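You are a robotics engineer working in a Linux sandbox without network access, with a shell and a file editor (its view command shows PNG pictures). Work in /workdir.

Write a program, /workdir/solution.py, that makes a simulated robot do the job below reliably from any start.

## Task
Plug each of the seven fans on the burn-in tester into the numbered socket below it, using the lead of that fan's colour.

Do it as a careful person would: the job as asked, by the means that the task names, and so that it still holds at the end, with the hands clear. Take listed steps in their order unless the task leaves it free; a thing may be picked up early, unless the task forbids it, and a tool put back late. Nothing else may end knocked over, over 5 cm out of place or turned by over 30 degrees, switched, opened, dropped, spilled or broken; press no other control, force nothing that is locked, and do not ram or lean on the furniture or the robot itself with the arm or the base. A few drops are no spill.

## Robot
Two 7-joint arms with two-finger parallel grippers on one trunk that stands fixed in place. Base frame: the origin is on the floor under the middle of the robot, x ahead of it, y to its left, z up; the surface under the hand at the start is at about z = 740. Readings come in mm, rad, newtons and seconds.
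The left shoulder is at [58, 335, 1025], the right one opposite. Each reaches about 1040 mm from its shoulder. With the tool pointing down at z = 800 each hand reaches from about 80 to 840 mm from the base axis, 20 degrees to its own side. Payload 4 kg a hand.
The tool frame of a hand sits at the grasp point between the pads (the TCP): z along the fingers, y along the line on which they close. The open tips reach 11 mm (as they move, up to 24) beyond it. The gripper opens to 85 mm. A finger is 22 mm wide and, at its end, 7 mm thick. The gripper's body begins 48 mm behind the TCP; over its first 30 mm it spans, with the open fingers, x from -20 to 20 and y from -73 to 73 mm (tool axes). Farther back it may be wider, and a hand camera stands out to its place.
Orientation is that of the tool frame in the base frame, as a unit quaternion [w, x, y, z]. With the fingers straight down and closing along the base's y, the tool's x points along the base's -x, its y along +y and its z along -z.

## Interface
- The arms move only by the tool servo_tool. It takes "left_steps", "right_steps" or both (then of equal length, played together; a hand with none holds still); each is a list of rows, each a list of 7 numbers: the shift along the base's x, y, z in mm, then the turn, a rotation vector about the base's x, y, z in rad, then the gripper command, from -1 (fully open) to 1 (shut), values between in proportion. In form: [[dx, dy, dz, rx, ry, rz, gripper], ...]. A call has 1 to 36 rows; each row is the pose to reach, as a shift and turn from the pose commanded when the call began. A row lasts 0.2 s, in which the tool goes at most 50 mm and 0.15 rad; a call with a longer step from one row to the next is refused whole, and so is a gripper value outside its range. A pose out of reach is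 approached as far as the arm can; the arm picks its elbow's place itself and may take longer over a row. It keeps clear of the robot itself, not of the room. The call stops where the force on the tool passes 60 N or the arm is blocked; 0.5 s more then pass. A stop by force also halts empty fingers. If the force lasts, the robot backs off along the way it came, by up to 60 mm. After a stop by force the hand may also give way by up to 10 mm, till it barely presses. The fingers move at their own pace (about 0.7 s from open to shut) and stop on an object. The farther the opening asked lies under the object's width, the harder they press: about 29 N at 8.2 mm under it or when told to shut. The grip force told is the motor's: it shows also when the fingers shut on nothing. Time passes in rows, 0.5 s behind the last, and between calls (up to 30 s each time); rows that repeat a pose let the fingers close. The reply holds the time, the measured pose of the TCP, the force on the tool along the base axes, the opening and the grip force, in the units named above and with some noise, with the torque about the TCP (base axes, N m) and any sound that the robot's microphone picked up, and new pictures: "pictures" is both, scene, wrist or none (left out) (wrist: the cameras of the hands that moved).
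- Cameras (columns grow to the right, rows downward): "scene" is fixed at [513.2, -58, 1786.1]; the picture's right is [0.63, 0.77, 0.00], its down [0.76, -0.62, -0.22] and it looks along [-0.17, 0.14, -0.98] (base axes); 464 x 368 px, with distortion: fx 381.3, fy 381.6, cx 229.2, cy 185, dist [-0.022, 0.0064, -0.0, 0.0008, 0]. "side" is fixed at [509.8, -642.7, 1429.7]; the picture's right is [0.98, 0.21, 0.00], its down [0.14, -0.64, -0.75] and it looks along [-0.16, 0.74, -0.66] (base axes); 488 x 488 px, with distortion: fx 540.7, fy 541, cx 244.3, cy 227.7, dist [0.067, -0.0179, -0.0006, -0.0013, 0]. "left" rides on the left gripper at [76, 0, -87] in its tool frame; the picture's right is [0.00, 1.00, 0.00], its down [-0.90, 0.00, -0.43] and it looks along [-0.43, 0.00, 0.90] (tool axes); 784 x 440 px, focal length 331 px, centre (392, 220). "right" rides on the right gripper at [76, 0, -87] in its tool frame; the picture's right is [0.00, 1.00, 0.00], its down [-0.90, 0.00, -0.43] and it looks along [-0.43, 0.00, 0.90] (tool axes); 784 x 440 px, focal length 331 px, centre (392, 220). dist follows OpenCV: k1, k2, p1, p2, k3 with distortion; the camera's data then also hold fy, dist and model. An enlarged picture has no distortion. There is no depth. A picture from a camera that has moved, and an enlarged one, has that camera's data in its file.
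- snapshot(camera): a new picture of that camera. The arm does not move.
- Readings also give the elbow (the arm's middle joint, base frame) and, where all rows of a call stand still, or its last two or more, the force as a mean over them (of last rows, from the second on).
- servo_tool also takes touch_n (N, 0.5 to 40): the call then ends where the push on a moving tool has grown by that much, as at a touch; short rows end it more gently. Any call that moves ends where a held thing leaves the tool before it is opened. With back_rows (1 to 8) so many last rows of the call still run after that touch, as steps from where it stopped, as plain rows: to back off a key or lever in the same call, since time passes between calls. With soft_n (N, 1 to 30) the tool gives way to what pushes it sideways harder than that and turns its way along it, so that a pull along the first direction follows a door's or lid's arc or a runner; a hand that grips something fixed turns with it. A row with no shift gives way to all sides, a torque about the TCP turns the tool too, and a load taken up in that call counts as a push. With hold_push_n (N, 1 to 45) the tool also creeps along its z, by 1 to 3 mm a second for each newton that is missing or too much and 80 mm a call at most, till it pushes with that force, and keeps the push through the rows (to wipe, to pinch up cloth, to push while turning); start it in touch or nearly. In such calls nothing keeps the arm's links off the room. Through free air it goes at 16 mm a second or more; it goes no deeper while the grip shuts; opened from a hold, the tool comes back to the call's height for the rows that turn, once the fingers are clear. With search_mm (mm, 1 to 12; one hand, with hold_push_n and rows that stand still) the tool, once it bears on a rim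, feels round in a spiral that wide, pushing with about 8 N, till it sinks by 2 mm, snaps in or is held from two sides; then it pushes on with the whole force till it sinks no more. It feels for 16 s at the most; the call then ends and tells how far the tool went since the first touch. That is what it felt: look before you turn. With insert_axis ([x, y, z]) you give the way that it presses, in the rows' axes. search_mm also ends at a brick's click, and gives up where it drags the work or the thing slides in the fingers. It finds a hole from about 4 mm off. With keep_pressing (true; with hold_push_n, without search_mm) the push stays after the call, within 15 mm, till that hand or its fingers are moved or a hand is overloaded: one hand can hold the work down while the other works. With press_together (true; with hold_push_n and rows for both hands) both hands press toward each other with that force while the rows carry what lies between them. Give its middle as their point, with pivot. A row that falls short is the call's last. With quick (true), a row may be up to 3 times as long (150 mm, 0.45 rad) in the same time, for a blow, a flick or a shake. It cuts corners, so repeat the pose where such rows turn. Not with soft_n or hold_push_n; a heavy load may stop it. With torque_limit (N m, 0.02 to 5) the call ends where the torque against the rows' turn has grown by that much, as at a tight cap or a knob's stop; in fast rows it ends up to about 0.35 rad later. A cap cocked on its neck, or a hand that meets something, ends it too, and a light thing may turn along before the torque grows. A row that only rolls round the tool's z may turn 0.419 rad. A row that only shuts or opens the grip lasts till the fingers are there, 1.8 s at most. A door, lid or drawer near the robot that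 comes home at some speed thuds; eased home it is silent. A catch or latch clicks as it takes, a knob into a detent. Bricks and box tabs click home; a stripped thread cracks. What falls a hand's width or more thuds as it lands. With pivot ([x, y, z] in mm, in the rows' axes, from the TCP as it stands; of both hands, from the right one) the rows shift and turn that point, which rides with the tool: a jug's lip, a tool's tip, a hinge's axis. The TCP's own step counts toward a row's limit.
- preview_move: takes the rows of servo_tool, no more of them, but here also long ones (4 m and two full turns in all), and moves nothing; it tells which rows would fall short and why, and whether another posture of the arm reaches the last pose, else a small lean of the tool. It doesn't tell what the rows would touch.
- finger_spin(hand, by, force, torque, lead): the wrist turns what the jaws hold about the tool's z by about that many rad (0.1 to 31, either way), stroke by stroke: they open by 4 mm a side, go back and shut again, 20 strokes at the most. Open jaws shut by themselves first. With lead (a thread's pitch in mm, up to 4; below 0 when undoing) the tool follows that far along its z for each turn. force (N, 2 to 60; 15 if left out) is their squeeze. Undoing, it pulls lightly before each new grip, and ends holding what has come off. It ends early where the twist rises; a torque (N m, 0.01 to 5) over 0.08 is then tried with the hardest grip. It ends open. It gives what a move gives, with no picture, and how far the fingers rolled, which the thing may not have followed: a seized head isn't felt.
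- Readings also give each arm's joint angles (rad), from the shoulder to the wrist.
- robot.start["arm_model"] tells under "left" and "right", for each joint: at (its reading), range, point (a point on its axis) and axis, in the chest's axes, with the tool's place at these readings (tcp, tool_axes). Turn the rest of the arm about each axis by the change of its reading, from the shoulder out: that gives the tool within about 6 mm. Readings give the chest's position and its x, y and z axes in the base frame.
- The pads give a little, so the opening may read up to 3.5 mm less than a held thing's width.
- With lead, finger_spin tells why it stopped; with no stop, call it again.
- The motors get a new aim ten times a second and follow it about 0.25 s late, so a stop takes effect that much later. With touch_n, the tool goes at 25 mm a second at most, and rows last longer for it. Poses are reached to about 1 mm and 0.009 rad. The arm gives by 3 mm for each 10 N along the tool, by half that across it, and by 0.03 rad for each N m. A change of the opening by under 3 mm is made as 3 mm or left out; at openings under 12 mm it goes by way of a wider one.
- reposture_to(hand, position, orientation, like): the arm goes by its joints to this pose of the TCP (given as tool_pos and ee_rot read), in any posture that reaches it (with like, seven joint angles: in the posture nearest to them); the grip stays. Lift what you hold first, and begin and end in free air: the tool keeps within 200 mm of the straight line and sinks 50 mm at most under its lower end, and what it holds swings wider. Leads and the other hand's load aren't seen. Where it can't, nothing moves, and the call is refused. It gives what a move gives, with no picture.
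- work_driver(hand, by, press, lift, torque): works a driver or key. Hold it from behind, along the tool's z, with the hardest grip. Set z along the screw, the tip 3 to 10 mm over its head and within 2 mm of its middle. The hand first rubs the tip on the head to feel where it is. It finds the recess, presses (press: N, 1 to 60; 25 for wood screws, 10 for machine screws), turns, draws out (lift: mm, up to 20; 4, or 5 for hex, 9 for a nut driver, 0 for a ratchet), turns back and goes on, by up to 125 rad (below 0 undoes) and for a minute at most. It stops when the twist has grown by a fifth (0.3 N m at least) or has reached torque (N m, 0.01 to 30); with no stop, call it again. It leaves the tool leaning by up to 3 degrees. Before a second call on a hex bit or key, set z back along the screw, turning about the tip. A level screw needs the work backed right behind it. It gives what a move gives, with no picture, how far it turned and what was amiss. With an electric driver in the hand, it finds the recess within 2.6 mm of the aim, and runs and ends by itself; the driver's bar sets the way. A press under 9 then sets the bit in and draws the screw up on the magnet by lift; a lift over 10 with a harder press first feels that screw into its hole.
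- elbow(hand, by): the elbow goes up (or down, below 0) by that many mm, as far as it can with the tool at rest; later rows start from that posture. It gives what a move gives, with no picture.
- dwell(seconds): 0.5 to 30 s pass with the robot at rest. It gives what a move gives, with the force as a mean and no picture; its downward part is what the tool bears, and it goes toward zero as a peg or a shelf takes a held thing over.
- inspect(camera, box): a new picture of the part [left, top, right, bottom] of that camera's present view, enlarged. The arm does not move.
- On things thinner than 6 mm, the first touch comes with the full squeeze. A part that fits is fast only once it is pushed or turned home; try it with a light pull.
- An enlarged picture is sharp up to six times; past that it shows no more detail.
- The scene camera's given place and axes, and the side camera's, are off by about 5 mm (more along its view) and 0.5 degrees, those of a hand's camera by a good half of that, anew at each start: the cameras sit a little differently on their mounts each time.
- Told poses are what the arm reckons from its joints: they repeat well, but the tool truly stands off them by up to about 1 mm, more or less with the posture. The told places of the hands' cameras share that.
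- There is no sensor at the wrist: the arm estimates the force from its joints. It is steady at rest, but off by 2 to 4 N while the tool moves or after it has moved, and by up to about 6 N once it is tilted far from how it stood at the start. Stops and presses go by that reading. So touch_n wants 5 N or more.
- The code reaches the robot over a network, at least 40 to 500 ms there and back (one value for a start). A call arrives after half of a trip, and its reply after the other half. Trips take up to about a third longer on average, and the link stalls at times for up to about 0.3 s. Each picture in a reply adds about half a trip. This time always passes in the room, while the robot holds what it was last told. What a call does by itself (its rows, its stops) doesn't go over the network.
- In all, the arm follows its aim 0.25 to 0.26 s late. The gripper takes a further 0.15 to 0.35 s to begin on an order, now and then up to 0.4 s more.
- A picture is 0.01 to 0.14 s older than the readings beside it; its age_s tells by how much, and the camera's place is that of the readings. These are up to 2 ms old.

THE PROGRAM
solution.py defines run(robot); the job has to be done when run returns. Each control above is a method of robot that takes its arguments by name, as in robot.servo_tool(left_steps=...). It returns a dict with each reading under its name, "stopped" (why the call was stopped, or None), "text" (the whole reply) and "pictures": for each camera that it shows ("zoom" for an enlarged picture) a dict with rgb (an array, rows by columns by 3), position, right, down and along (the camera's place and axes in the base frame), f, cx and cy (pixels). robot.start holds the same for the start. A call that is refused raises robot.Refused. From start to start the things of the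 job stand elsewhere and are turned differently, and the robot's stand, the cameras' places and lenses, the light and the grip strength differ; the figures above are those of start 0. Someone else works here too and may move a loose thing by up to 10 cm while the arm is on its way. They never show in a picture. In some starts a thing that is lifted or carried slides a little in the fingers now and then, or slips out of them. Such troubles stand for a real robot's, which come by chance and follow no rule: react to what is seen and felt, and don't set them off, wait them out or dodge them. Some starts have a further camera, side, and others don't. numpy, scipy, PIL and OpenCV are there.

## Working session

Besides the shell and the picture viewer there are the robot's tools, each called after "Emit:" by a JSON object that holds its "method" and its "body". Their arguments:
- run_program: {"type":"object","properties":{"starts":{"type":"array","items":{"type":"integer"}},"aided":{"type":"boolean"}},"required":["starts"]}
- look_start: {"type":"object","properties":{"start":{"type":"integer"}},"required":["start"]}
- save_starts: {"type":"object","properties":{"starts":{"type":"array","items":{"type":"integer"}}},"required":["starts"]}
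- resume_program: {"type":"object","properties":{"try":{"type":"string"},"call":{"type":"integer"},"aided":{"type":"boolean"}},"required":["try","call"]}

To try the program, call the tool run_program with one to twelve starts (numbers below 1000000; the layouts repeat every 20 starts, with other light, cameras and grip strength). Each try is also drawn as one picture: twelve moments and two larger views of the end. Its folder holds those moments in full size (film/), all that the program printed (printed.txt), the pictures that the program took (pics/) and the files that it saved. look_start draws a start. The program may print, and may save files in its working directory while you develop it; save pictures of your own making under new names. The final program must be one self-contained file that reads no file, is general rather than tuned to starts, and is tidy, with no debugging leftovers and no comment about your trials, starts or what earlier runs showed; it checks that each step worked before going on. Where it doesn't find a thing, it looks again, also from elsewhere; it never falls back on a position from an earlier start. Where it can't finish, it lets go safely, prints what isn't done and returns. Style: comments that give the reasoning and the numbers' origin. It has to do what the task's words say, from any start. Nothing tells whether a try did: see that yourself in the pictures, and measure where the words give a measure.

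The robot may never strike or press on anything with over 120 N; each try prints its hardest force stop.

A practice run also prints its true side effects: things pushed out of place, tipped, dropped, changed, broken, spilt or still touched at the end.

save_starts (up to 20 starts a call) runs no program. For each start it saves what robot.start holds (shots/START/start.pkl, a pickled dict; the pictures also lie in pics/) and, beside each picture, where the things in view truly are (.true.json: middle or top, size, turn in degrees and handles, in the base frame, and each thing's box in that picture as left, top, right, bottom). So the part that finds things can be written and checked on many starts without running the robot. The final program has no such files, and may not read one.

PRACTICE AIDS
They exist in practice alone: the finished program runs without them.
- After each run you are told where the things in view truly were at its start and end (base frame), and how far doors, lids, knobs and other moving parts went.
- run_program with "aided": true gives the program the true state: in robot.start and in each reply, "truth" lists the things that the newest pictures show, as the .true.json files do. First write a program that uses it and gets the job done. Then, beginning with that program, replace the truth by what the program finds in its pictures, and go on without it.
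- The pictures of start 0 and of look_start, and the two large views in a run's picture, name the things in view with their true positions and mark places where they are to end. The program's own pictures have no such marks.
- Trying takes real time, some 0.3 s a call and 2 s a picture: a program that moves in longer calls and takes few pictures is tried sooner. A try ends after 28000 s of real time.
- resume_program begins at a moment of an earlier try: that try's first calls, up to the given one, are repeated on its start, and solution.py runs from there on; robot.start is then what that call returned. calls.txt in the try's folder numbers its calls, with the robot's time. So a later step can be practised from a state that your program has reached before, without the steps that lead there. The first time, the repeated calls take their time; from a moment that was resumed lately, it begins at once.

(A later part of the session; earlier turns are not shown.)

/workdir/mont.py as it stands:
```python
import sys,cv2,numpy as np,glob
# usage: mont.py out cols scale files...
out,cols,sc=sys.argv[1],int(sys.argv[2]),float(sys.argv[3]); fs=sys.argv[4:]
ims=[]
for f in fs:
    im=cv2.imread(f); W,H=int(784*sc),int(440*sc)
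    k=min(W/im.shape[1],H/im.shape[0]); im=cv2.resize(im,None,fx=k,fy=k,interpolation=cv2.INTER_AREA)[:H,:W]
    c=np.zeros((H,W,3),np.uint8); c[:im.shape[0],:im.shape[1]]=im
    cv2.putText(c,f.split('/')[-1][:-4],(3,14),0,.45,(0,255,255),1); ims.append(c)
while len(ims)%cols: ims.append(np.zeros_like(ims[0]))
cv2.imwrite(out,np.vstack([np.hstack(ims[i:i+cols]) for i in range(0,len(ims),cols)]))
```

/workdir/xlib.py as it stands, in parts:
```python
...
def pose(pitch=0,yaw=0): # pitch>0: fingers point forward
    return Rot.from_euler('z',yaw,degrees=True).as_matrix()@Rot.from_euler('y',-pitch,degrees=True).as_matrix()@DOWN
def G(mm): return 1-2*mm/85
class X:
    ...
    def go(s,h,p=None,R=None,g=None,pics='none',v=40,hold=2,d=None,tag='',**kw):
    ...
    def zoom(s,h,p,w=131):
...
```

Emit:
{"method": "resume_program", "body": {"try": "004_start0", "call": 11}}

```text
start 0: the program ran to its end; ended at 45 s after 20 calls; force stops 0; side effects: none; picture: runs/005_start0/film.png
truly, at the start (base frame, mm): test lead middle [360.0, 316.0, 742.0]; wide plug middle [433.0, 346.0, 744.0], turned -83.0 degrees; small plug middle [437.0, 306.0, 744.0], turned -83.0 degrees; test lead middle [369.0, 179.0, 742.0]; wide plug middle [439.0, 215.0, 744.0], turned -78.0 degrees; small plug middle [447.0, 176.0, 744.0], turned -78.0 degrees; test lead middle [358.0, 111.0, 742.0]; wide plug middle [436.0, 128.0, 744.0], turned -92.0 degrees; small plug middle [434.0, 88.0, 744.0], turned -92.0 degrees; test lead middle [342.0, 20.0, 742.0]; wide plug middle [416.0, 48.0, 744.0], turned -84.0 degrees; small plug middle [420.0, 9.0, 744.0], turned -84.0 degrees; test lead middle [316.0, -73.0, 742.0]; wide plug middle [386.0, -36.0, 744.0],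 turned -77.0 degrees; small plug middle [395.0, -75.0, 744.0], turned -77.0 degrees; test lead middle [340.0, -140.0, 742.0]
truly, at the end (base frame, mm): test lead middle [360.0, 316.0, 742.0]; wide plug middle [433.0, 346.0, 744.0], turned -83.0 degrees; small plug middle [437.0, 306.0, 744.0], turned -83.0 degrees; test lead middle [369.0, 179.0, 742.0]; wide plug middle [439.0, 215.0, 744.0], turned -78.0 degrees; small plug middle [447.0, 176.0, 744.0], turned -78.0 degrees; test lead middle [388.0, 128.0, 754.0]; wide plug middle [474.0, 130.0, 771.0], turned -90.0 degrees; small plug middle [446.0, 83.0, 745.0], turned -107.0 degrees; test lead middle [342.0, 20.0, 742.0]; wide plug middle [416.0, 48.0, 744.0], turned -84.0 degrees; small plug middle [420.0, 9.0, 744.0], turned -84.0 degrees; test lead middle [316.0, -73.0, 742.0]; wide plug middle [386.0, -36.0, 744.0], turned -77.0 degrees; small plug middle [395.0, -75.0, 744.0], turned -77.0 degrees; test lead middle [340.0, -140.0, 742.0]
 left 21.4 [452.0, 126.5, 789.4] [0.001, 0.003, 1.0, -0.002] F [-0.4, 0.0, -0.3] [-0.15, 0.03, -0.41] op 16.8 28.7 None []
search left 28.1 [473.2, 129.6, 792.4] [-0.046, 0.001, 0.999, -0.002] F [-0.9, 0.8, -1.1] [-7.72, 0.41, 1.66] op 16.8 29.1 stopped in row 5 (left hand): it sank and bears again, or is held from two sides; the commanded pose is now the measured one ['the left tool went since the first touch: [10.7, 2.4, 3.3]', 'heard: snap', 'stopped in row 5 (left hand): it sank and bears again, or is held from two sides; the commanded pose is now the measured one']
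rest left 30.3 [473.2, 129.6, 792.4] [-0.047, 0.001, 0.999, -0.001] F [-1.1, 0.8, -0.6] [-1.11, 0.82, -0.67] op 16.8 29.3 None []
pull left 32.6 [473.0, 129.6, 792.3] [-0.044, 0.001, 0.999, -0.002] F [4.8, 0.4, -2.1] [4.78, 0.45, -2.07] op 16.8 28.3 None []
push left 34.9 [473.1, 129.6, 792.4] [-0.046, 0.001, 0.999, -0.001] F [0.1, 0.8, -0.2] [0.14, 0.78, -0.27] op 16.8 29.0 None []
 left 37.3 [473.1, 129.6, 792.3] [-0.046, 0.001, 0.999, -0.002] F [0.0, 0.7, -0.3] [-0.04, 0.67, -0.36] op 30.0 0.1 None []
 left 39.5 [473.0, 129.0, 892.7] [-0.047, 0.001, 0.999, 0.001] F [-0.2, 0.8, -1.6] [-0.33, 0.78, -0.73] op 30.0 0.0 None []
 left 41.5 [419.6, 250.4, 929.2] [-0.045, 0.002, 0.999, 0.002] F [-0.3, -0.8, -0.1] [-0.64, -0.31, 0.02] op 85.3 0.0 None []
 right 43.5 [430.0, -90.3, 900.3] [0.001, -0.706, 0.708, 0.002] F [0.1, 0.2, -1.6] [0.06, 0.34, -1.51] op 85.3 0.0 None []
 right 44.6 [428.1, -85.9, 896.2] [-0.002, 0.74, -0.673, -0.006] F [-0.2, -0.1, -1.0] None op 85.3 0.0 None []
```

```bash
cd /workdir; ls runs/005_start0/pics/*.png; python3 mont.py v/m.png 2 0.9 $(ls runs/005_start0/pics/*.png | tail -n 17 | head -14); python3 -c "
import pickle
l=pickle.load(open('runs/005_start0/log.pkl','rb'))
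print(l[-3]['text']); print(l[5]['text'])"
```

```text
runs/005_start0/pics/014_left.png
runs/005_start0/pics/016_zoom.png
runs/005_start0/pics/017_zoom.png
runs/005_start0/pics/018_left.png
runs/005_start0/pics/019_zoom.png
runs/005_start0/pics/020_zoom.png
runs/005_start0/pics/021_left.png
runs/005_start0/pics/023_zoom.png
runs/005_start0/pics/024_zoom.png
runs/005_start0/pics/029_left.png
runs/005_start0/pics/030_zoom.png
runs/005_start0/pics/031_zoom.png
runs/005_start0/pics/032_left.png
runs/005_start0/pics/036_right.png
runs/005_start0/pics/037_zoom.png
runs/005_start0/pics/038_zoom.png
time: 44.6
left_tool_pos: [419.7, 250.3, 929.3]
left_ee_rot: [-0.045, 0.002, 0.999, 0.002]
left_force: [-0.3, -0.6, 0.1]
left_wrist_torque: [0.35, -0.15, -0.08]
left_opening: 85.3
left_grasp_force: 0.0
left_joint angles: [-0.478, 0.539, -0.995, 1.829, 0.454, 1.131, 2.456]
left_elbow: [243.9, 435.1, 1388.8]
right_tool_pos: [428.1, -85.9, 896.2]
right_ee_rot: [-0.002, 0.74, -0.673, -0.006]
right_force: [-0.2, -0.1, -1.0]
right_wrist_torque: [0.05, -0.05, 0.18]
right_opening: 85.3
right_grasp_force: 0.0
right_joint angles: [-0.033, 1.518, -2.077, 1.73, 1.421, 2.049, 3.058]
right_elbow: [479.0, -359.0, 1052.0]
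right hand out of reach, approached as far as the arm can: row 2 (row 2: joint 6, 7 at its end (1 is at the shoulder); short by 7.0 mm and 0.14 rad)
right joints allow a turn about the tool's z of: [6.283, 0.0]
chest position: [0.0, -0.1, 1024.7]
chest axes: [[1.0, 0.0, 0.0], [0.0, 1.0, 0.0], [0.0, 0.0, 1.0]]
time: 28.1
left_tool_pos: [473.2, 129.6, 792.4]
left_ee_rot: [-0.046, 0.001, 0.999, -0.002]
left_force: [-0.9, 0.8, -1.1]
left_mean force: [-7.72, 0.41, 1.66]
left_wrist_torque: [0.02, 0.06, -0.14]
left_opening: 16.8
left_grasp_force: 29.1
left_joint angles: [-0.037, 0.888, -0.77, 1.684, 0.663, 0.941, 2.152]
left_elbow: [383.0, 348.8, 1294.1]
right_tool_pos: [448.4, -92.4, 865.9]
right_ee_rot: [0.202, -0.638, 0.715, 0.2]
right_force: [1.9, 1.3, -0.7]
right_mean force: [1.8, 1.12, -0.61]
right_wrist_torque: [-0.02, 0.38, 0.15]
right_opening: 85.3
right_grasp_force: 0.0
right_joint angles: [-0.307, 1.916, -2.354, 2.016, 1.623, 1.834, 3.06]
right_elbow: [434.1, -465.8, 887.1]
left joints allow a turn about the tool's z of: [1.222, -6.283]
the left tool went since the first touch: [10.7, 2.4, 3.3]
chest position: [0.1, -0.1, 1024.7]
chest axes: [[1.0, 0.0, 0.0], [0.0, 1.0, 0.0], [0.0, 0.0, 1.0]]
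heard: snap
stopped in row 5 (left hand): it sank and bears again, or is held from two sides; the commanded pose is now the measured one
```

View /workdir/v/m.png

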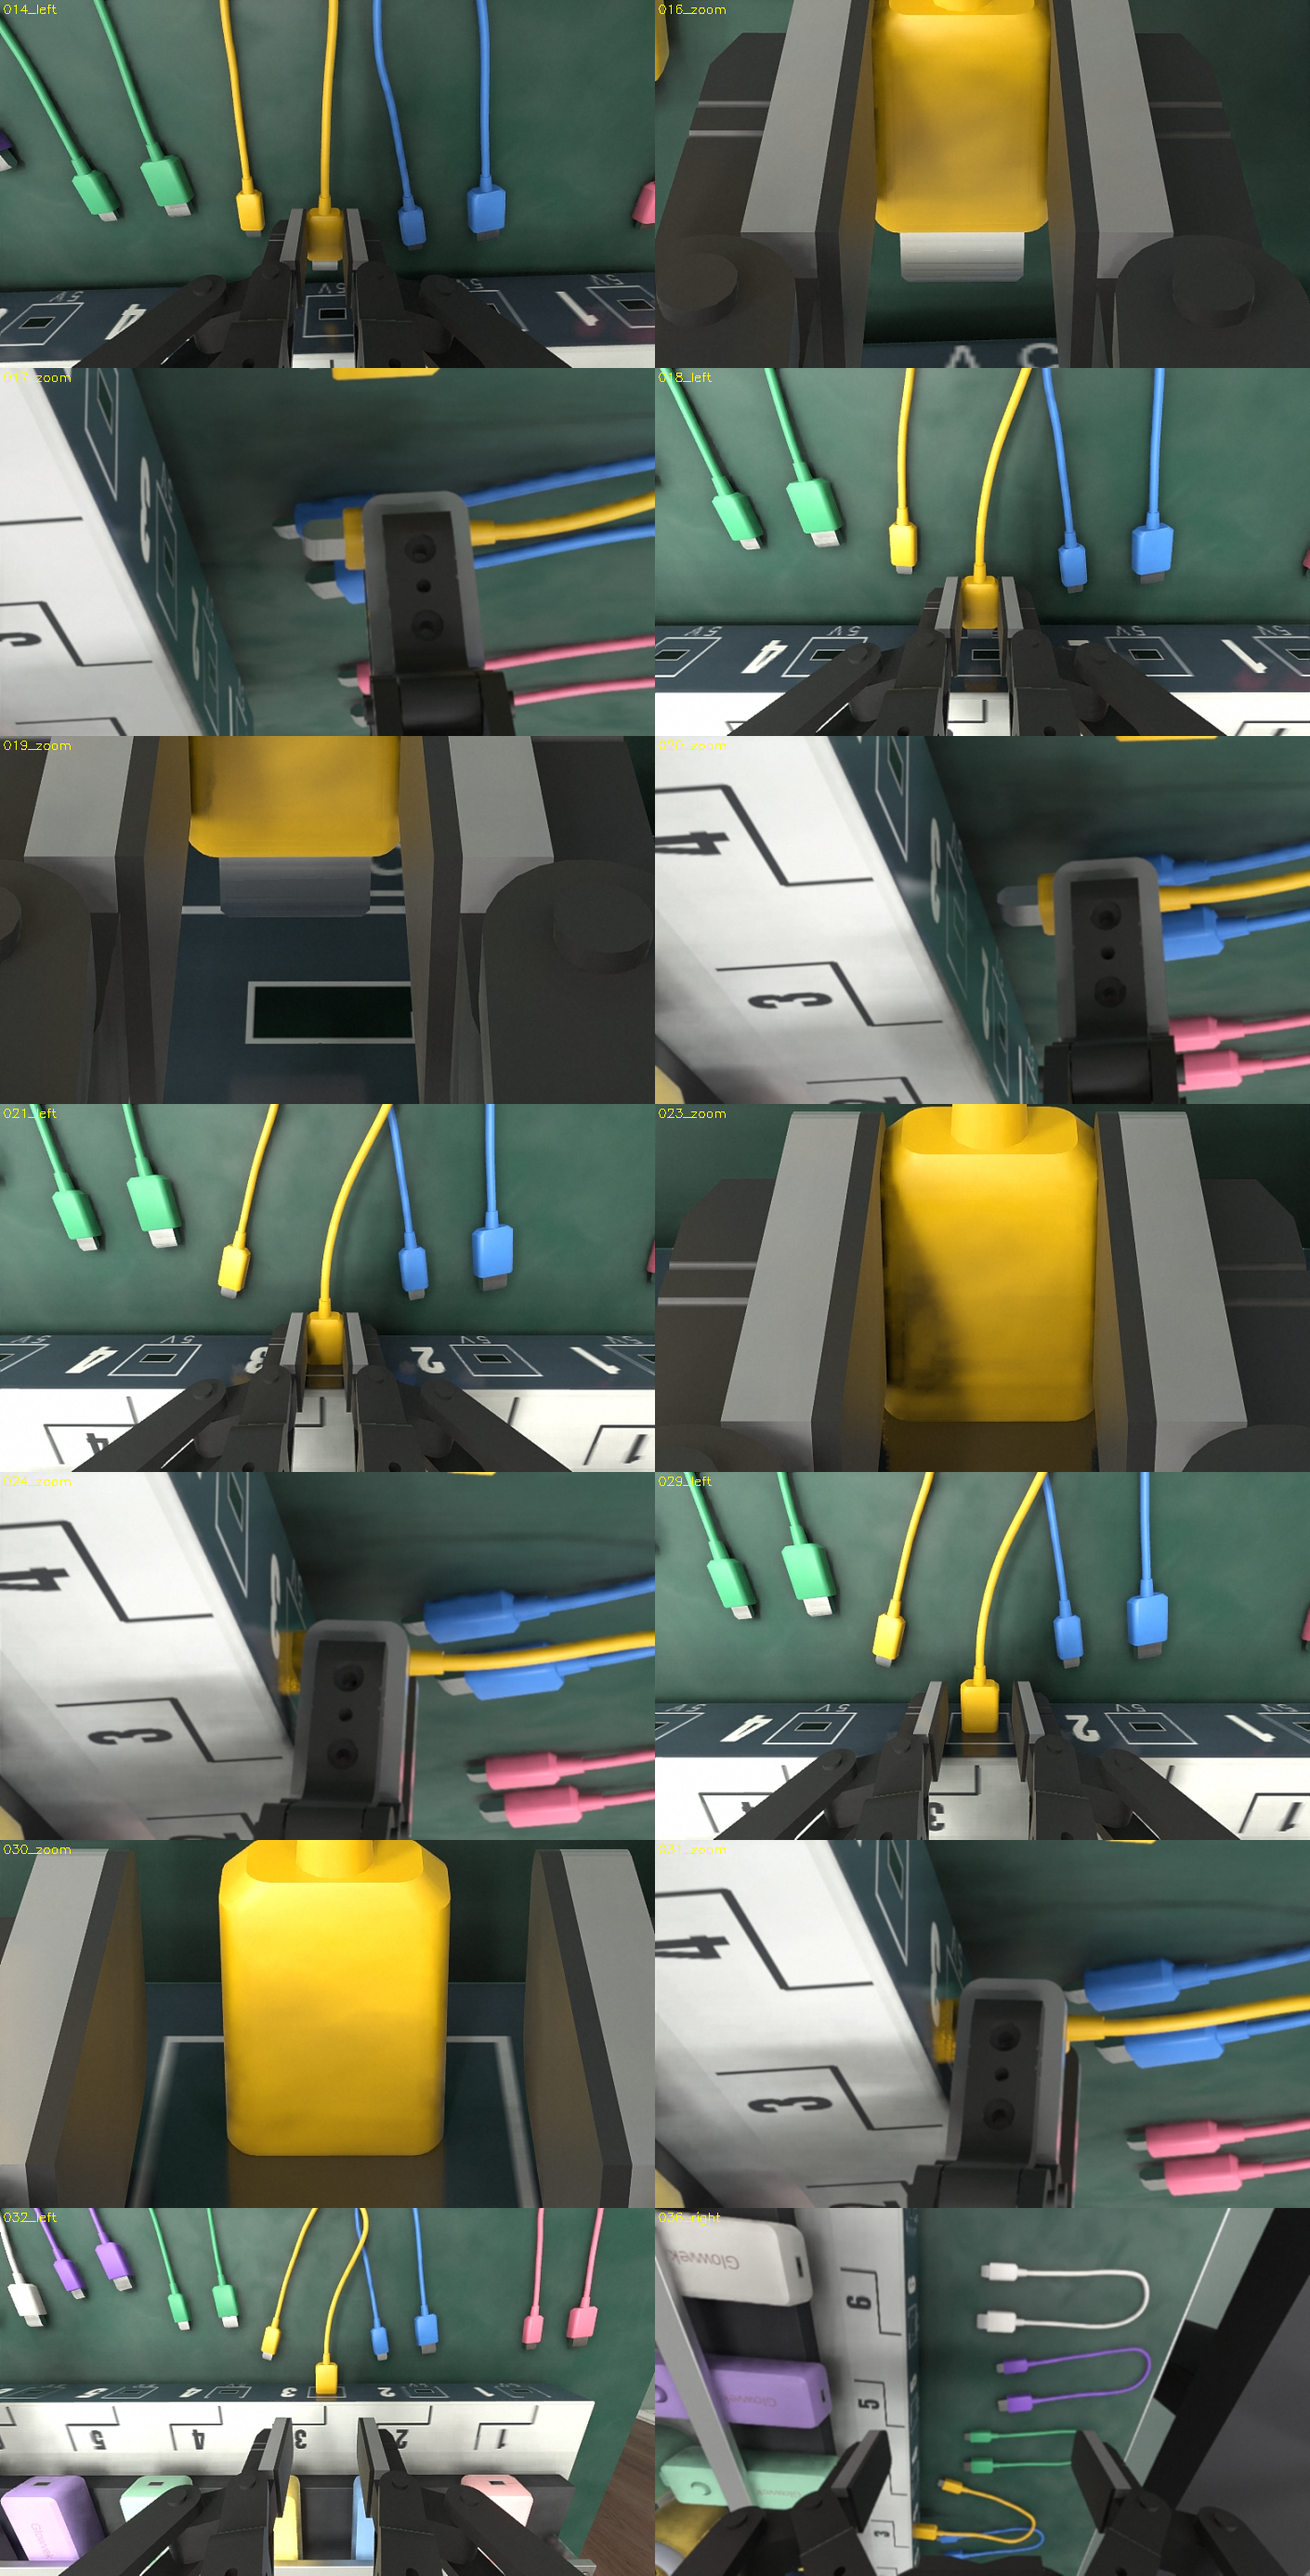

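```bash
cd /workdir; python3 - <<'EOF'
import json,glob,numpy as np
for s in range(20):
    T=max((json.load(open(f))['things'] for f in glob.glob(f'shots/{s}/pics/*.true.json')),key=len)
    print(s,' '.join(f"{t['name'][0]}{int(t['centre'][0])},{int(t['centre'][1])},{int(t['centre'][2])}/{int(t['yaw']+90)}"+('' if t.get('tilt')==90 else f"t{t.get('tilt')}") for t in T if 'plug' in t['name']))
EOF
cat xlib.py > solution.py; cat >> solution.py <<'EOF'
def run(robot):
    x=X(robot); L='left'; x.g[L]=1
    x.go(L,[452,129.6,792.0],pose(0,0),v=10)
    for dy,dz in [(0,2.5),(0,2),(0,1.5),(0,1),(0,-1),(0,-1.5),(0,-2),(0,-2.5),(1,0),(1.5,0),(2,0),(-1,0),(-1.5,0),(-2,0)]:
        x.go(L,[458,129.6+dy,792.0+dz],pose(0,0),v=10,tag=f'--- {dy} {dz}')
        x.go(L,d=[9,0,0],v=1.5,touch_n=6,hold=1)
    x.go(L,[458,129.6,792.0],pose(0,0),v=10,tag='final')
    x.go(L,d=[6,0,0],v=1.5)
    for i in range(18):
        r=x.go(L,d=[1,0,0],hold=2)
        if r['left_force'][0]<-25: break
    x.go(L,d=[r['left_force'][0]*.2,0,0],hold=2)
    x.go(L,g=G(28),hold=4,pics='wrist')
    x.go(L,d=[0,0,60],pics='wrist')
EOF
```

```text
0 w433,346,744/7 s437,306,744/7 w439,215,744/12 s447,176,744/12 w436,128,744/-2 s434,88,744/-2 w416,48,744/6 s420,9,744/6 w386,-36,744/13 s395,-75,744/13
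1 w375,239,744/-16 s360,193,745/-18t87 w434,202,744/-5 s430,162,744/-4 w395,88,744/6 s399,48,744/6 w438,-3,744/2 s439,-43,744/2 w381,-80,744/4 s384,-119,744/4
2 w572,328,744/-10 s565,288,744/-10 w574,216,744/-2 s573,176,744/-2 w603,144,744/3 s605,104,744/3 w590,66,744/-15 s580,27,744/-15 w525,-38,744/4 s527,-78,744/4
3 w468,288,744/-25 s451,252,744/-25 w495,203,744/-7 s491,163,744/-7 w513,126,744/-1 s512,86,744/-1 w502,43,744/0 s502,3,744/0 w542,-32,744/13 s551,-71,744/13
4 w401,396,744/-19 s387,358,744/-19 w361,261,744/-5 s357,221,744/-5 w397,185,744/-3 s394,146,744/-3 w377,95,744/30 s397,60,744/30 w363,14,744/5 s366,-26,744/5
5 w441,244,744/-2 s440,204,744/-2 w388,106,744/-5 s384,67,744/-5t88 w489,82,744/-5 s485,42,744/-5 w466,-1,744/1 s467,-41,744/1 w467,-84,744/3 s469,-124,744/3
6 w405,288,744/6 s409,249,744/6 w426,206,744/14 s436,167,744/14 w494,138,744/12 s502,99,744/12 w430,63,744/-1 s430,22,745/-1t87 w501,47,744/1 s501,7,744/1
7 w443,292,744/37 s466,260,744/36 w450,211,745/1t88 s452,170,744/0 w475,133,744/-10 s468,93,744/-10 w453,45,744/-16 s441,7,744/-16 w450,-37,744/-8 s445,-76,744/-8
8 w469,361,744/17 s481,323,744/17 w444,267,744/-15 s433,229,744/-15 w499,183,744/-38 s474,152,744/-38 w430,108,744/12 s438,69,744/12 w482,27,744/13 s491,-12,744/13
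9 w445,345,744/21 s455,305,744/21 w426,241,745/-18 s415,207,744/-14t91 w495,262,744/9 s501,222,744/9 w471,96,744/-3 s469,56,744/-3 w499,13,744/-4 s496,-27,744/-3
10 w483,403,744/1 s484,363,744/1 w519,304,744/20 s532,267,744/20 w481,227,744/11 s488,187,744/11 w495,145,744/7 s500,106,744/7 w473,70,744/5 s474,30,744/6
11 w497,413,744/-2 s485,372,744/-1 w476,308,744/-32 s458,277,744/-36 w430,178,744/-2 s429,138,744/-2 w495,119,744/1 s495,79,744/1 w494,19,744/4 s496,-21,744/4
12 w551,405,744/2 s552,365,744/2 w513,319,744/14 s523,280,744/14 w474,169,744/-17 s462,131,744/-17 w545,123,744/-7 s540,84,744/-7 w498,19,744/-1 s497,-21,744/0
13 w490,359,744/-25 s473,323,744/-25 w539,301,744/-8 s533,262,744/-8 w540,203,744/-1 s540,163,744/-1 w482,120,744/3 s484,80,744/3 w516,35,744/5 s519,-5,744/5
14 w366,389,744/-22 s351,352,744/-22 w442,322,744/-15 s431,284,744/-15 w419,241,744/-3 s417,201,744/-3 w407,150,744/-1 s406,110,744/-1 w374,73,744/13 s382,34,744/13
15 w508,281,744/-29 s488,246,744/-29 w478,164,744/-9 s471,124,744/-9 w454,82,744/24 s466,45,744/22 w468,0,745/0t87 s470,-39,744/-1 w498,-86,744/-17 s486,-124,744/-17
16 w394,426,744/15 s404,387,744/15 w357,316,744/-7 s352,277,744/-7 w369,226,744/22 s397,195,744/26 w395,143,745/-20t88 s377,107,744/-19 w388,67,744/-13 s379,28,744/-13
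17 w507,336,744/-18 s494,298,744/-18 w473,212,744/30 s494,178,744/31 w476,129,745/-16t88 s465,90,744/-19 w458,42,744/6 s462,2,744/6 w499,-35,744/-10 s492,-74,744/-10
18 w526,440,744/-17 s514,402,744/-17 w553,308,744/2 s555,268,744/2 w467,224,744/32 s488,190,744/32 w533,149,744/7 s537,110,744/7 w530,64,744/-3 s528,24,744/-3
19 w375,256,744/-20 s361,218,744/-20 w316,155,744/-7 s311,115,744/-7 w383,97,744/-37 s359,65,744/-37 w380,9,744/-13 s370,-30,744/-13 w371,-87,744/5 s374,-127,744/5
```

Emit:
{"method": "resume_program", "body": {"try": "004_start0", "call": 11}}

```text
start 0: the program ran to its end; ended at 100 s after 52 calls; force stops 0; side effects: none; picture: runs/006_start0/film.png
truly, at the start (base frame, mm): test lead middle [360.0, 316.0, 742.0]; wide plug middle [433.0, 346.0, 744.0], turned -83.0 degrees; small plug middle [437.0, 306.0, 744.0], turned -83.0 degrees; test lead middle [369.0, 179.0, 742.0]; wide plug middle [439.0, 215.0, 744.0], turned -78.0 degrees; small plug middle [447.0, 176.0, 744.0], turned -78.0 degrees; test lead middle [358.0, 111.0, 742.0]; wide plug middle [436.0, 128.0, 744.0], turned -92.0 degrees; small plug middle [434.0, 88.0, 744.0], turned -92.0 degrees; test lead middle [342.0, 20.0, 742.0]; wide plug middle [416.0, 48.0, 744.0], turned -84.0 degrees; small plug middle [420.0, 9.0, 744.0], turned -84.0 degrees; test lead middle [316.0, -73.0, 742.0]; wide plug middle [386.0, -36.0, 744.0], turned -77.0 degrees; small plug middle [395.0, -75.0, 744.0], turned -77.0 degrees; test lead middle [340.0, -140.0, 742.0]
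truly, at the end (base frame, mm): test lead middle [360.0, 316.0, 742.0]; wide plug middle [433.0, 346.0, 744.0], turned -83.0 degrees; small plug middle [437.0, 306.0, 744.0], turned -83.0 degrees; test lead middle [369.0, 179.0, 742.0]; wide plug middle [439.0, 215.0, 744.0], turned -78.0 degrees; small plug middle [447.0, 176.0, 744.0], turned -78.0 degrees; test lead middle [388.0, 128.0, 755.0]; wide plug middle [474.0, 130.0, 771.0], turned -90.0 degrees; small plug middle [445.0, 84.0, 744.0], turned -107.0 degrees; test lead middle [342.0, 20.0, 742.0]; wide plug middle [416.0, 48.0, 744.0], turned -84.0 degrees; small plug middle [420.0, 9.0, 744.0], turned -84.0 degrees; test lead middle [316.0, -73.0, 742.0]; wide plug middle [386.0, -36.0, 744.0], turned -77.0 degrees; small plug middle [395.0, -75.0, 744.0], turned -77.0 degrees; test lead middle [340.0, -140.0, 742.0]
] [-3.82, 1.32, 0.9] op 16.8 28.4 None []
 left 74.3 [463.9, 130.0, 793.2] [0.0, -0.002, 1.0, -0.003] F [-5.1, 0.8, 1.3] [-5.06, 0.74, 1.25] op 16.8 28.6 None []
 left 75.6 [464.2, 130.0, 792.8] [0.0, -0.002, 1.0, -0.003] F [-5.4, 0.9, 1.4] [-5.48, 0.86, 1.37] op 16.8 28.4 None []
 left 76.8 [464.7, 129.9, 792.9] [-0.001, -0.002, 1.0, -0.003] F [-7.6, 1.1, 2.4] [-7.7, 1.11, 2.37] op 16.8 28.7 None []
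 left 78.1 [464.8, 129.7, 792.9] [-0.001, -0.002, 1.0, -0.002] F [-8.8, 1.5, 4.4] [-8.88, 1.54, 4.51] op 16.8 28.8 None []
 left 79.5 [465.7, 129.5, 793.0] [-0.002, -0.001, 1.0, -0.002] F [-9.0, 1.4, 2.7] [-9.04, 1.32, 2.73] op 16.8 29.2 None []
 left 80.8 [466.0, 129.4, 792.9] [-0.002, -0.001, 1.0, -0.002] F [-10.6, 1.8, 4.8] [-10.57, 1.78, 4.86] op 16.8 28.7 None []
 left 82.0 [466.1, 129.5, 792.9] [-0.003, 0.0, 1.0, -0.003] F [-11.9, 1.0, 5.2] [-11.82, 1.05, 5.1] op 16.8 28.7 None []
 left 83.3 [466.2, 129.4, 793.1] [-0.003, 0.0, 1.0, -0.002] F [-12.7, 1.8, 5.4] [-12.83, 1.7, 5.49] op 16.8 28.8 None []
 left 84.5 [466.7, 129.4, 793.1] [-0.004, 0.0, 1.0, -0.001] F [-14.3, 1.3, 6.1] [-14.36, 1.33, 5.97] op 16.8 28.0 None []
 left 85.8 [466.7, 129.4, 793.1] [-0.005, 0.0, 1.0, -0.001] F [-14.9, 1.3, 6.1] [-14.88, 1.37, 6.05] op 16.8 29.0 None []
 left 87.0 [467.0, 129.5, 793.3] [-0.006, 0.001, 1.0, -0.001] F [-16.8, 1.4, 6.6] [-16.82, 1.37, 6.58] op 16.8 28.9 None []
 left 88.3 [467.3, 129.4, 793.3] [-0.007, 0.0, 1.0, 0.0] F [-18.2, 2.4, 7.2] [-18.15, 2.23, 7.16] op 16.8 29.0 None []
 left 89.5 [467.5, 129.5, 793.3] [-0.008, 0.001, 1.0, 0.0] F [-19.4, 1.6, 7.3] [-19.4, 1.66, 7.3] op 16.8 29.3 None []
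 left 90.8 [471.3, 129.6, 792.8] [-0.005, 0.001, 1.0, -0.001] F [-14.6, 2.0, 4.1] [-16.26, 2.14, 5.17] op 16.8 28.9 None ['heard: snap']
 left 92.0 [471.3, 129.6, 792.8] [-0.005, 0.001, 1.0, -0.002] F [-14.6, 2.1, 3.9] [-14.49, 2.08, 3.93] op 16.8 28.8 None []
 left 93.3 [471.4, 129.6, 792.8] [-0.007, 0.002, 1.0, -0.001] F [-17.0, 2.2, 4.6] [-17.02, 2.23, 4.57] op 16.8 28.2 None []
 left 94.5 [471.5, 129.6, 792.8] [-0.008, 0.002, 1.0, -0.001] F [-19.5, 2.5, 5.3] [-19.41, 2.39, 5.32] op 16.8 28.3 None []
 left 95.8 [471.3, 129.6, 792.7] [-0.004, 0.001, 1.0, -0.002] F [-12.1, 1.6, 2.9] [-12.23, 1.72, 2.9] op 16.8 28.8 None []
 left 98.7 [471.2, 129.6, 792.7] [-0.003, 0.001, 1.0, -0.002] F [-0.2, 1.3, -0.4] [-0.32, 1.29, -0.44] op 27.9 0.1 None []
 left 100.2 [478.0, 130.7, 852.8] [0.004, -0.004, 1.0, -0.001] F [0.2, -0.1, -0.2] [0.07, 0.01, 0.37] op 27.9 0.1 None []
```

```bash
cd /workdir; cut -c1-135 runs/006_start0/printed.txt | head -34
```

```text
 left 21.1 [452.1, 129.4, 792.7] [0.001, 0.004, 1.0, -0.002] F [-0.3, 0.6, -1.2] [-0.28, 0.62, -1.29] op 16.8 28.5 None []
--- 0 2.5 left 22.4 [458.0, 129.7, 794.0] [-0.002, -0.005, 1.0, 0.001] F [-0.9, 1.2, -0.4] [-0.86, 1.17, -0.56] op 16.8 29.2 None []
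 left 24.5 [461.8, 130.1, 792.5] [-0.007, -0.004, 1.0, 0.002] F [-0.9, 0.3, -2.0] None op 16.8 29.0 stopped in row 8 (left hand): the f
--- 0 2 left 25.8 [458.3, 129.7, 795.6] [0.003, 0.0, 1.0, -0.001] F [-0.2, 0.4, -0.5] [-0.34, 0.4, -0.54] op 16.8 28.8 None []
 left 27.9 [461.9, 129.4, 794.7] [-0.001, 0.0, 1.0, 0.0] F [-0.9, 1.2, -0.9] None op 16.8 28.2 stopped in row 7 (left hand): the force 
--- 0 1.5 left 29.1 [458.5, 129.8, 794.6] [0.003, 0.0, 1.0, -0.003] F [-0.2, 1.5, 0.1] [-0.26, 1.56, 0.02] op 16.8 29.0 None []
 left 31.1 [462.4, 129.0, 792.7] [0.0, 0.002, 1.0, 0.001] F [-0.9, -0.7, -2.3] None op 16.8 28.2 stopped in row 7 (left hand): the forc
--- 0 1 left 32.3 [458.5, 129.7, 794.9] [0.004, -0.003, 1.0, -0.003] F [0.2, -0.2, -0.1] [0.19, -0.12, -0.2] op 16.8 28.7 None []
 left 34.3 [462.3, 130.1, 792.9] [0.003, -0.003, 1.0, -0.003] F [-0.1, -0.2, -3.0] None op 16.8 29.0 stopped in row 6 (left hand): the 
--- 0 -1 left 35.5 [458.5, 129.7, 792.6] [-0.001, 0.002, 1.0, 0.001] F [0.7, 0.1, -0.9] [0.62, 0.13, -0.9] op 16.8 28.6 None []
 left 37.8 [464.3, 129.3, 793.1] [-0.001, 0.002, 1.0, 0.0] F [-0.4, -0.6, -0.5] None op 16.8 28.7 stopped in row 8 (left hand): the for
--- 0 -1.5 left 39.1 [457.7, 129.5, 790.2] [-0.001, 0.002, 1.0, 0.001] F [-0.5, 0.3, -0.8] [-0.54, 0.34, -0.86] op 16.8 28.7 None []
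 left 41.3 [462.6, 129.8, 789.8] [-0.005, 0.002, 1.0, 0.001] F [-0.6, 0.4, -0.9] None op 16.8 28.2 stopped in row 8 (left hand): the fo
--- 0 -2 left 42.6 [458.4, 129.1, 790.1] [0.001, 0.002, 1.0, 0.002] F [0.1, 0.3, -0.4] [-0.05, 0.38, -0.43] op 16.8 29.0 None []
 left 44.9 [462.3, 129.4, 789.5] [-0.003, 0.002, 1.0, 0.002] F [-0.6, 0.3, 0.2] None op 16.8 28.9 stopped in row 8 (left hand): the for
--- 0 -2.5 left 46.1 [458.3, 129.5, 789.6] [0.0, 0.002, 1.0, -0.001] F [0.3, -0.2, 0.5] [0.13, -0.13, 0.43] op 16.8 28.3 None []
 left 48.3 [462.5, 129.6, 788.9] [-0.003, 0.002, 1.0, 0.0] F [-0.7, -0.3, 0.1] None op 16.8 28.3 stopped in row 7 (left hand): the forc
--- 1 0 left 49.5 [458.3, 130.3, 792.5] [0.003, -0.003, 1.0, 0.001] F [-0.2, -0.7, 0.3] [-0.27, -0.66, 0.29] op 16.8 28.8 None []
 left 51.4 [462.1, 130.7, 792.9] [0.003, -0.003, 1.0, 0.001] F [-0.8, -0.9, -0.2] None op 16.8 28.7 stopped in row 6 (left hand): the f
--- 1.5 0 left 52.6 [458.5, 131.1, 791.8] [0.001, 0.002, 1.0, -0.003] F [-0.2, -0.3, -0.1] [-0.13, -0.38, -0.15] op 16.8 28.9 None []
 left 54.9 [463.2, 130.5, 791.6] [-0.002, 0.004, 1.0, -0.003] F [-0.4, 0.2, 1.0] None op 16.8 28.7 stopped in row 8 (left hand): the fo
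--- 2 0 left 56.1 [458.3, 131.9, 791.9] [0.001, -0.001, 1.0, 0.0] F [0.5, -0.2, 0.0] [0.35, -0.07, 0.11] op 16.8 28.6 None []
 left 58.4 [462.2, 131.7, 791.1] [-0.004, -0.001, 1.0, 0.001] F [-0.1, 0.1, -0.1] None op 16.8 28.7 stopped in row 8 (left hand): the f
--- -1 0 left 59.6 [458.4, 128.3, 792.5] [0.0, -0.001, 1.0, -0.002] F [0.5, 1.1, -0.2] [0.42, 0.89, -0.31] op 16.8 28.3 None []
 left 61.6 [462.6, 128.4, 792.8] [0.0, -0.002, 1.0, -0.002] F [-0.2, 1.0, 0.9] None op 16.8 28.9 stopped in row 6 (left hand): the forc
--- -1.5 0 left 63.0 [458.6, 128.6, 791.5] [0.003, 0.003, 1.0, 0.001] F [0.1, -0.3, 0.2] [-0.01, -0.37, 0.07] op 16.8 29.1 None []
 left 65.2 [462.9, 128.5, 791.3] [-0.002, 0.002, 1.0, 0.004] F [-0.1, -0.1, -0.1] None op 16.8 28.9 stopped in row 8 (left hand): the f
--- -2 0 left 66.4 [458.5, 127.8, 791.9] [0.002, 0.003, 1.0, 0.001] F [0.7, -0.2, -0.4] [0.43, -0.2, -0.3] op 16.8 28.7 None []
 left 68.5 [462.1, 126.9, 791.5] [-0.002, 0.002, 1.0, 0.0] F [-0.4, 0.1, -1.0] None op 16.8 28.5 stopped in row 7 (left hand): the forc
final left 69.8 [458.1, 130.3, 793.1] [0.003, -0.002, 1.0, -0.003] F [0.0, 0.7, 0.1] [-0.05, 0.71, 0.12] op 16.8 28.6 None []
 left 71.8 [462.9, 130.0, 792.8] [0.002, -0.003, 1.0, -0.002] F [-2.9, 1.1, 0.8] [-2.9, 1.12, 0.86] op 16.8 28.9 None []
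 left 73.1 [463.5, 130.0, 793.1] [0.001, -0.002, 1.0, -0.002] F [-3.8, 1.3, 0.8] [-3.82, 1.32, 0.9] op 16.8 28.4 None []
 left 74.3 [463.9, 130.0, 793.2] [0.0, -0.002, 1.0, -0.003] F [-5.1, 0.8, 1.3] [-5.06, 0.74, 1.25] op 16.8 28.6 None []
 left 75.6 [464.2, 130.0, 792.8] [0.0, -0.002, 1.0, -0.003] F [-5.4, 0.9, 1.4] [-5.48, 0.86, 1.37] op 16.8 28.4 None []
```

```bash
cd /workdir; cat > vis0.py <<'EOF'
import numpy as np, cv2
from scipy.spatial.transform import Rotation as Rot
class View:
    def __init__(s,p,off=np.zeros(6)):
        s.rgb=p['rgb']; A=np.array([p['right'],p['down'],p['along']],float)
        s.A0=A; s.p0=np.array(p['position'],float); s.f=p['f']; s.c=np.array([p['cx'],p['cy']])-.5; s.set(off)
    def set(s,off):
        s.A=Rot.from_rotvec(off[3:]).as_matrix()@s.A0; s.p=s.p0+s.A0.T@off[:3]; return s
    def px(s,P):
        q=(np.asarray(P,float)-s.p)@s.A.T
        return s.c+s.f*q[...,:2]/np.maximum(q[...,2:],1e-3)
    def ray(s,uv):
        uv=np.asarray(uv,float); d=np.concatenate([(uv-s.c)/s.f,np.ones(uv.shape[:-1]+(1,))],-1); return d@s.A
    def hit(s,uv,P,n):
        d=s.ray(uv); n=np.asarray(n,float); return s.p+d*(((np.asarray(P)-s.p)@n)/(d@n))[...,None]
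    def sample(s,P,img=None):
        uv=s.px(P).astype(np.float32); img=s.rgb if img is None else img
        return cv2.remap(img,uv[...,0],uv[...,1],cv2.INTER_LINEAR)
def coarse(views):
    xs=np.arange(330,800,2.); ys=np.arange(-500,650,2.)
    best=(-9,)
    imgs=[]
    for v in views:
        w=v.rgb.min(2).astype(np.float32); w=np.log(cv2.GaussianBlur(w,(0,0),1)+15)
        m=np.ones(w.shape,np.float32); m[268:]=0; imgs.append(np.dstack([w*m,m]))
    for a in np.radians(np.arange(-12,12.1,.5)):
        X,Y=np.meshgrid(xs,ys,indexing='ij'); c,s=np.cos(a),np.sin(a)
        P=np.dstack([500+c*(X-500)-s*Y,s*(X-500)+c*Y,np.full_like(X,791)])
        acc=sum(v.sample(P,i) for v,i in zip(views,imgs))
        ok=acc[...,1]>.99; w=acc[...,0]/np.maximum(acc[...,1],1e-3)
        e=np.zeros_like(w); e[2:-2]=np.where(ok[4:]&ok[:-4],np.clip(w[4:]-w[:-4],0,1)-.4,0)
        sc=cv2.blur(e,(300,1),borderType=cv2.BORDER_CONSTANT)
        i,j=np.unravel_index(sc.argmax(),sc.shape)
        if sc[i,j]>best[0]: best=(sc[i,j],P[i,j,0],P[i,j,1],np.degrees(a))
    return best
EOF
python3 - <<'EOF'
from vis0 import *
import pickle
for s in range(20):
    d=pickle.load(open(f'shots/{s}/start.pkl','rb'))
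    print(s,np.round(coarse([View(d['pictures'][h]) for h in('left','right')]),2))
EOF
cat xlib.py vis0.py > solution.py; cat >> solution.py <<'EOF'
def run(robot):
    x=X(robot)
    r=x.go('right',[380,-150,1040],pose(20),pics='none')
    r=x.go('left',[380,220,1040],pose(20),pics='none')
    vs=[]
    for h in('left','right'):
        r=robot.snapshot(camera=h); x.log.append(r); vs.append(View(r['pictures'][h]))
    sc,X0,Y0,a=coarse(vs); print(sc,X0,Y0,a)
    x.go('right',[300,-350,1040],pose(0))
    for h,sg in(('left',1),('right',-1)):
        for (dx,dy,z,pi,ya) in [(-60,120,900,0,0),(-60,120,810,0,0),(-120,160,820,0,0),(-10,60,860,0,0),(20,120,860,0,0),(-60,120,860,25,0),(-60,120,830,0,-25*sg),(-60,120,830,0,15*sg),(-50,120,800,20,0)]:
            x.go(h,[X0+dx,Y0+sg*dy,z],pose(pi,ya),pics='wrist',hold=3)
        x.zoom(h,[X0,Y0+sg*120+40,771]); x.zoom(h,[X0,Y0+sg*120-40,771])
        x.go(h,[X0-30,Y0+sg*80,880],pose(20),pics='wrist',hold=3)
        x.zoom(h,[X0+45,Y0+sg*80,824])
        x.go(h,[X0-50,Y0+sg*80,800],pose(0),pics='wrist',hold=3,g=G(30))
        x.log.append(robot.inspect(camera=h,box=[312,240,472,330]))
        x.go(h,[X0-100,Y0+sg*160,860],pose(0),pics='wrist',hold=3,g=-1)
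        x.go(h,[330,sg*400,1040],pose(0))
EOF
```

```text
0 [3.80e-01 4.84e+02 3.00e+01 0.00e+00]
1 [  0.55 484.18 -20.14   0.5 ]
2 [   0.    615.28 -416.05    1.  ]
3 [5.50e-01 5.88e+02 4.00e+01 0.00e+00]
4 [  0.59 434.    80.     0.  ]
5 [  0.59 540.   -20.     0.  ]
6 [  0.56 538.    26.     0.  ]
7 [5.40e-01 5.42e+02 3.60e+01 0.00e+00]
8 [  0.59 540.    80.     0.  ]
9 [  0.54 534.    86.     0.  ]
10 [5.80e-01 5.86e+02 1.36e+02 0.00e+00]
11 [5.800e-01 5.333e+02 8.029e+01 5.000e-01]
12 [5.70e-01 5.86e+02 8.40e+01 0.00e+00]
13 [5.60e-01 5.84e+02 8.40e+01 0.00e+00]
14 [2.70e-01 6.14e+02 1.24e+02 0.00e+00]
15 [  0.57 534.   -20.     0.  ]
16 [  0.55 436.   126.     0.  ]
17 [  0.56 538.    36.     0.  ]
18 [ 1.4000e-01  5.8915e+02  1.3123e+02 -5.0000e-01]
19 [  0.58 436.   -18.     0.  ]
```

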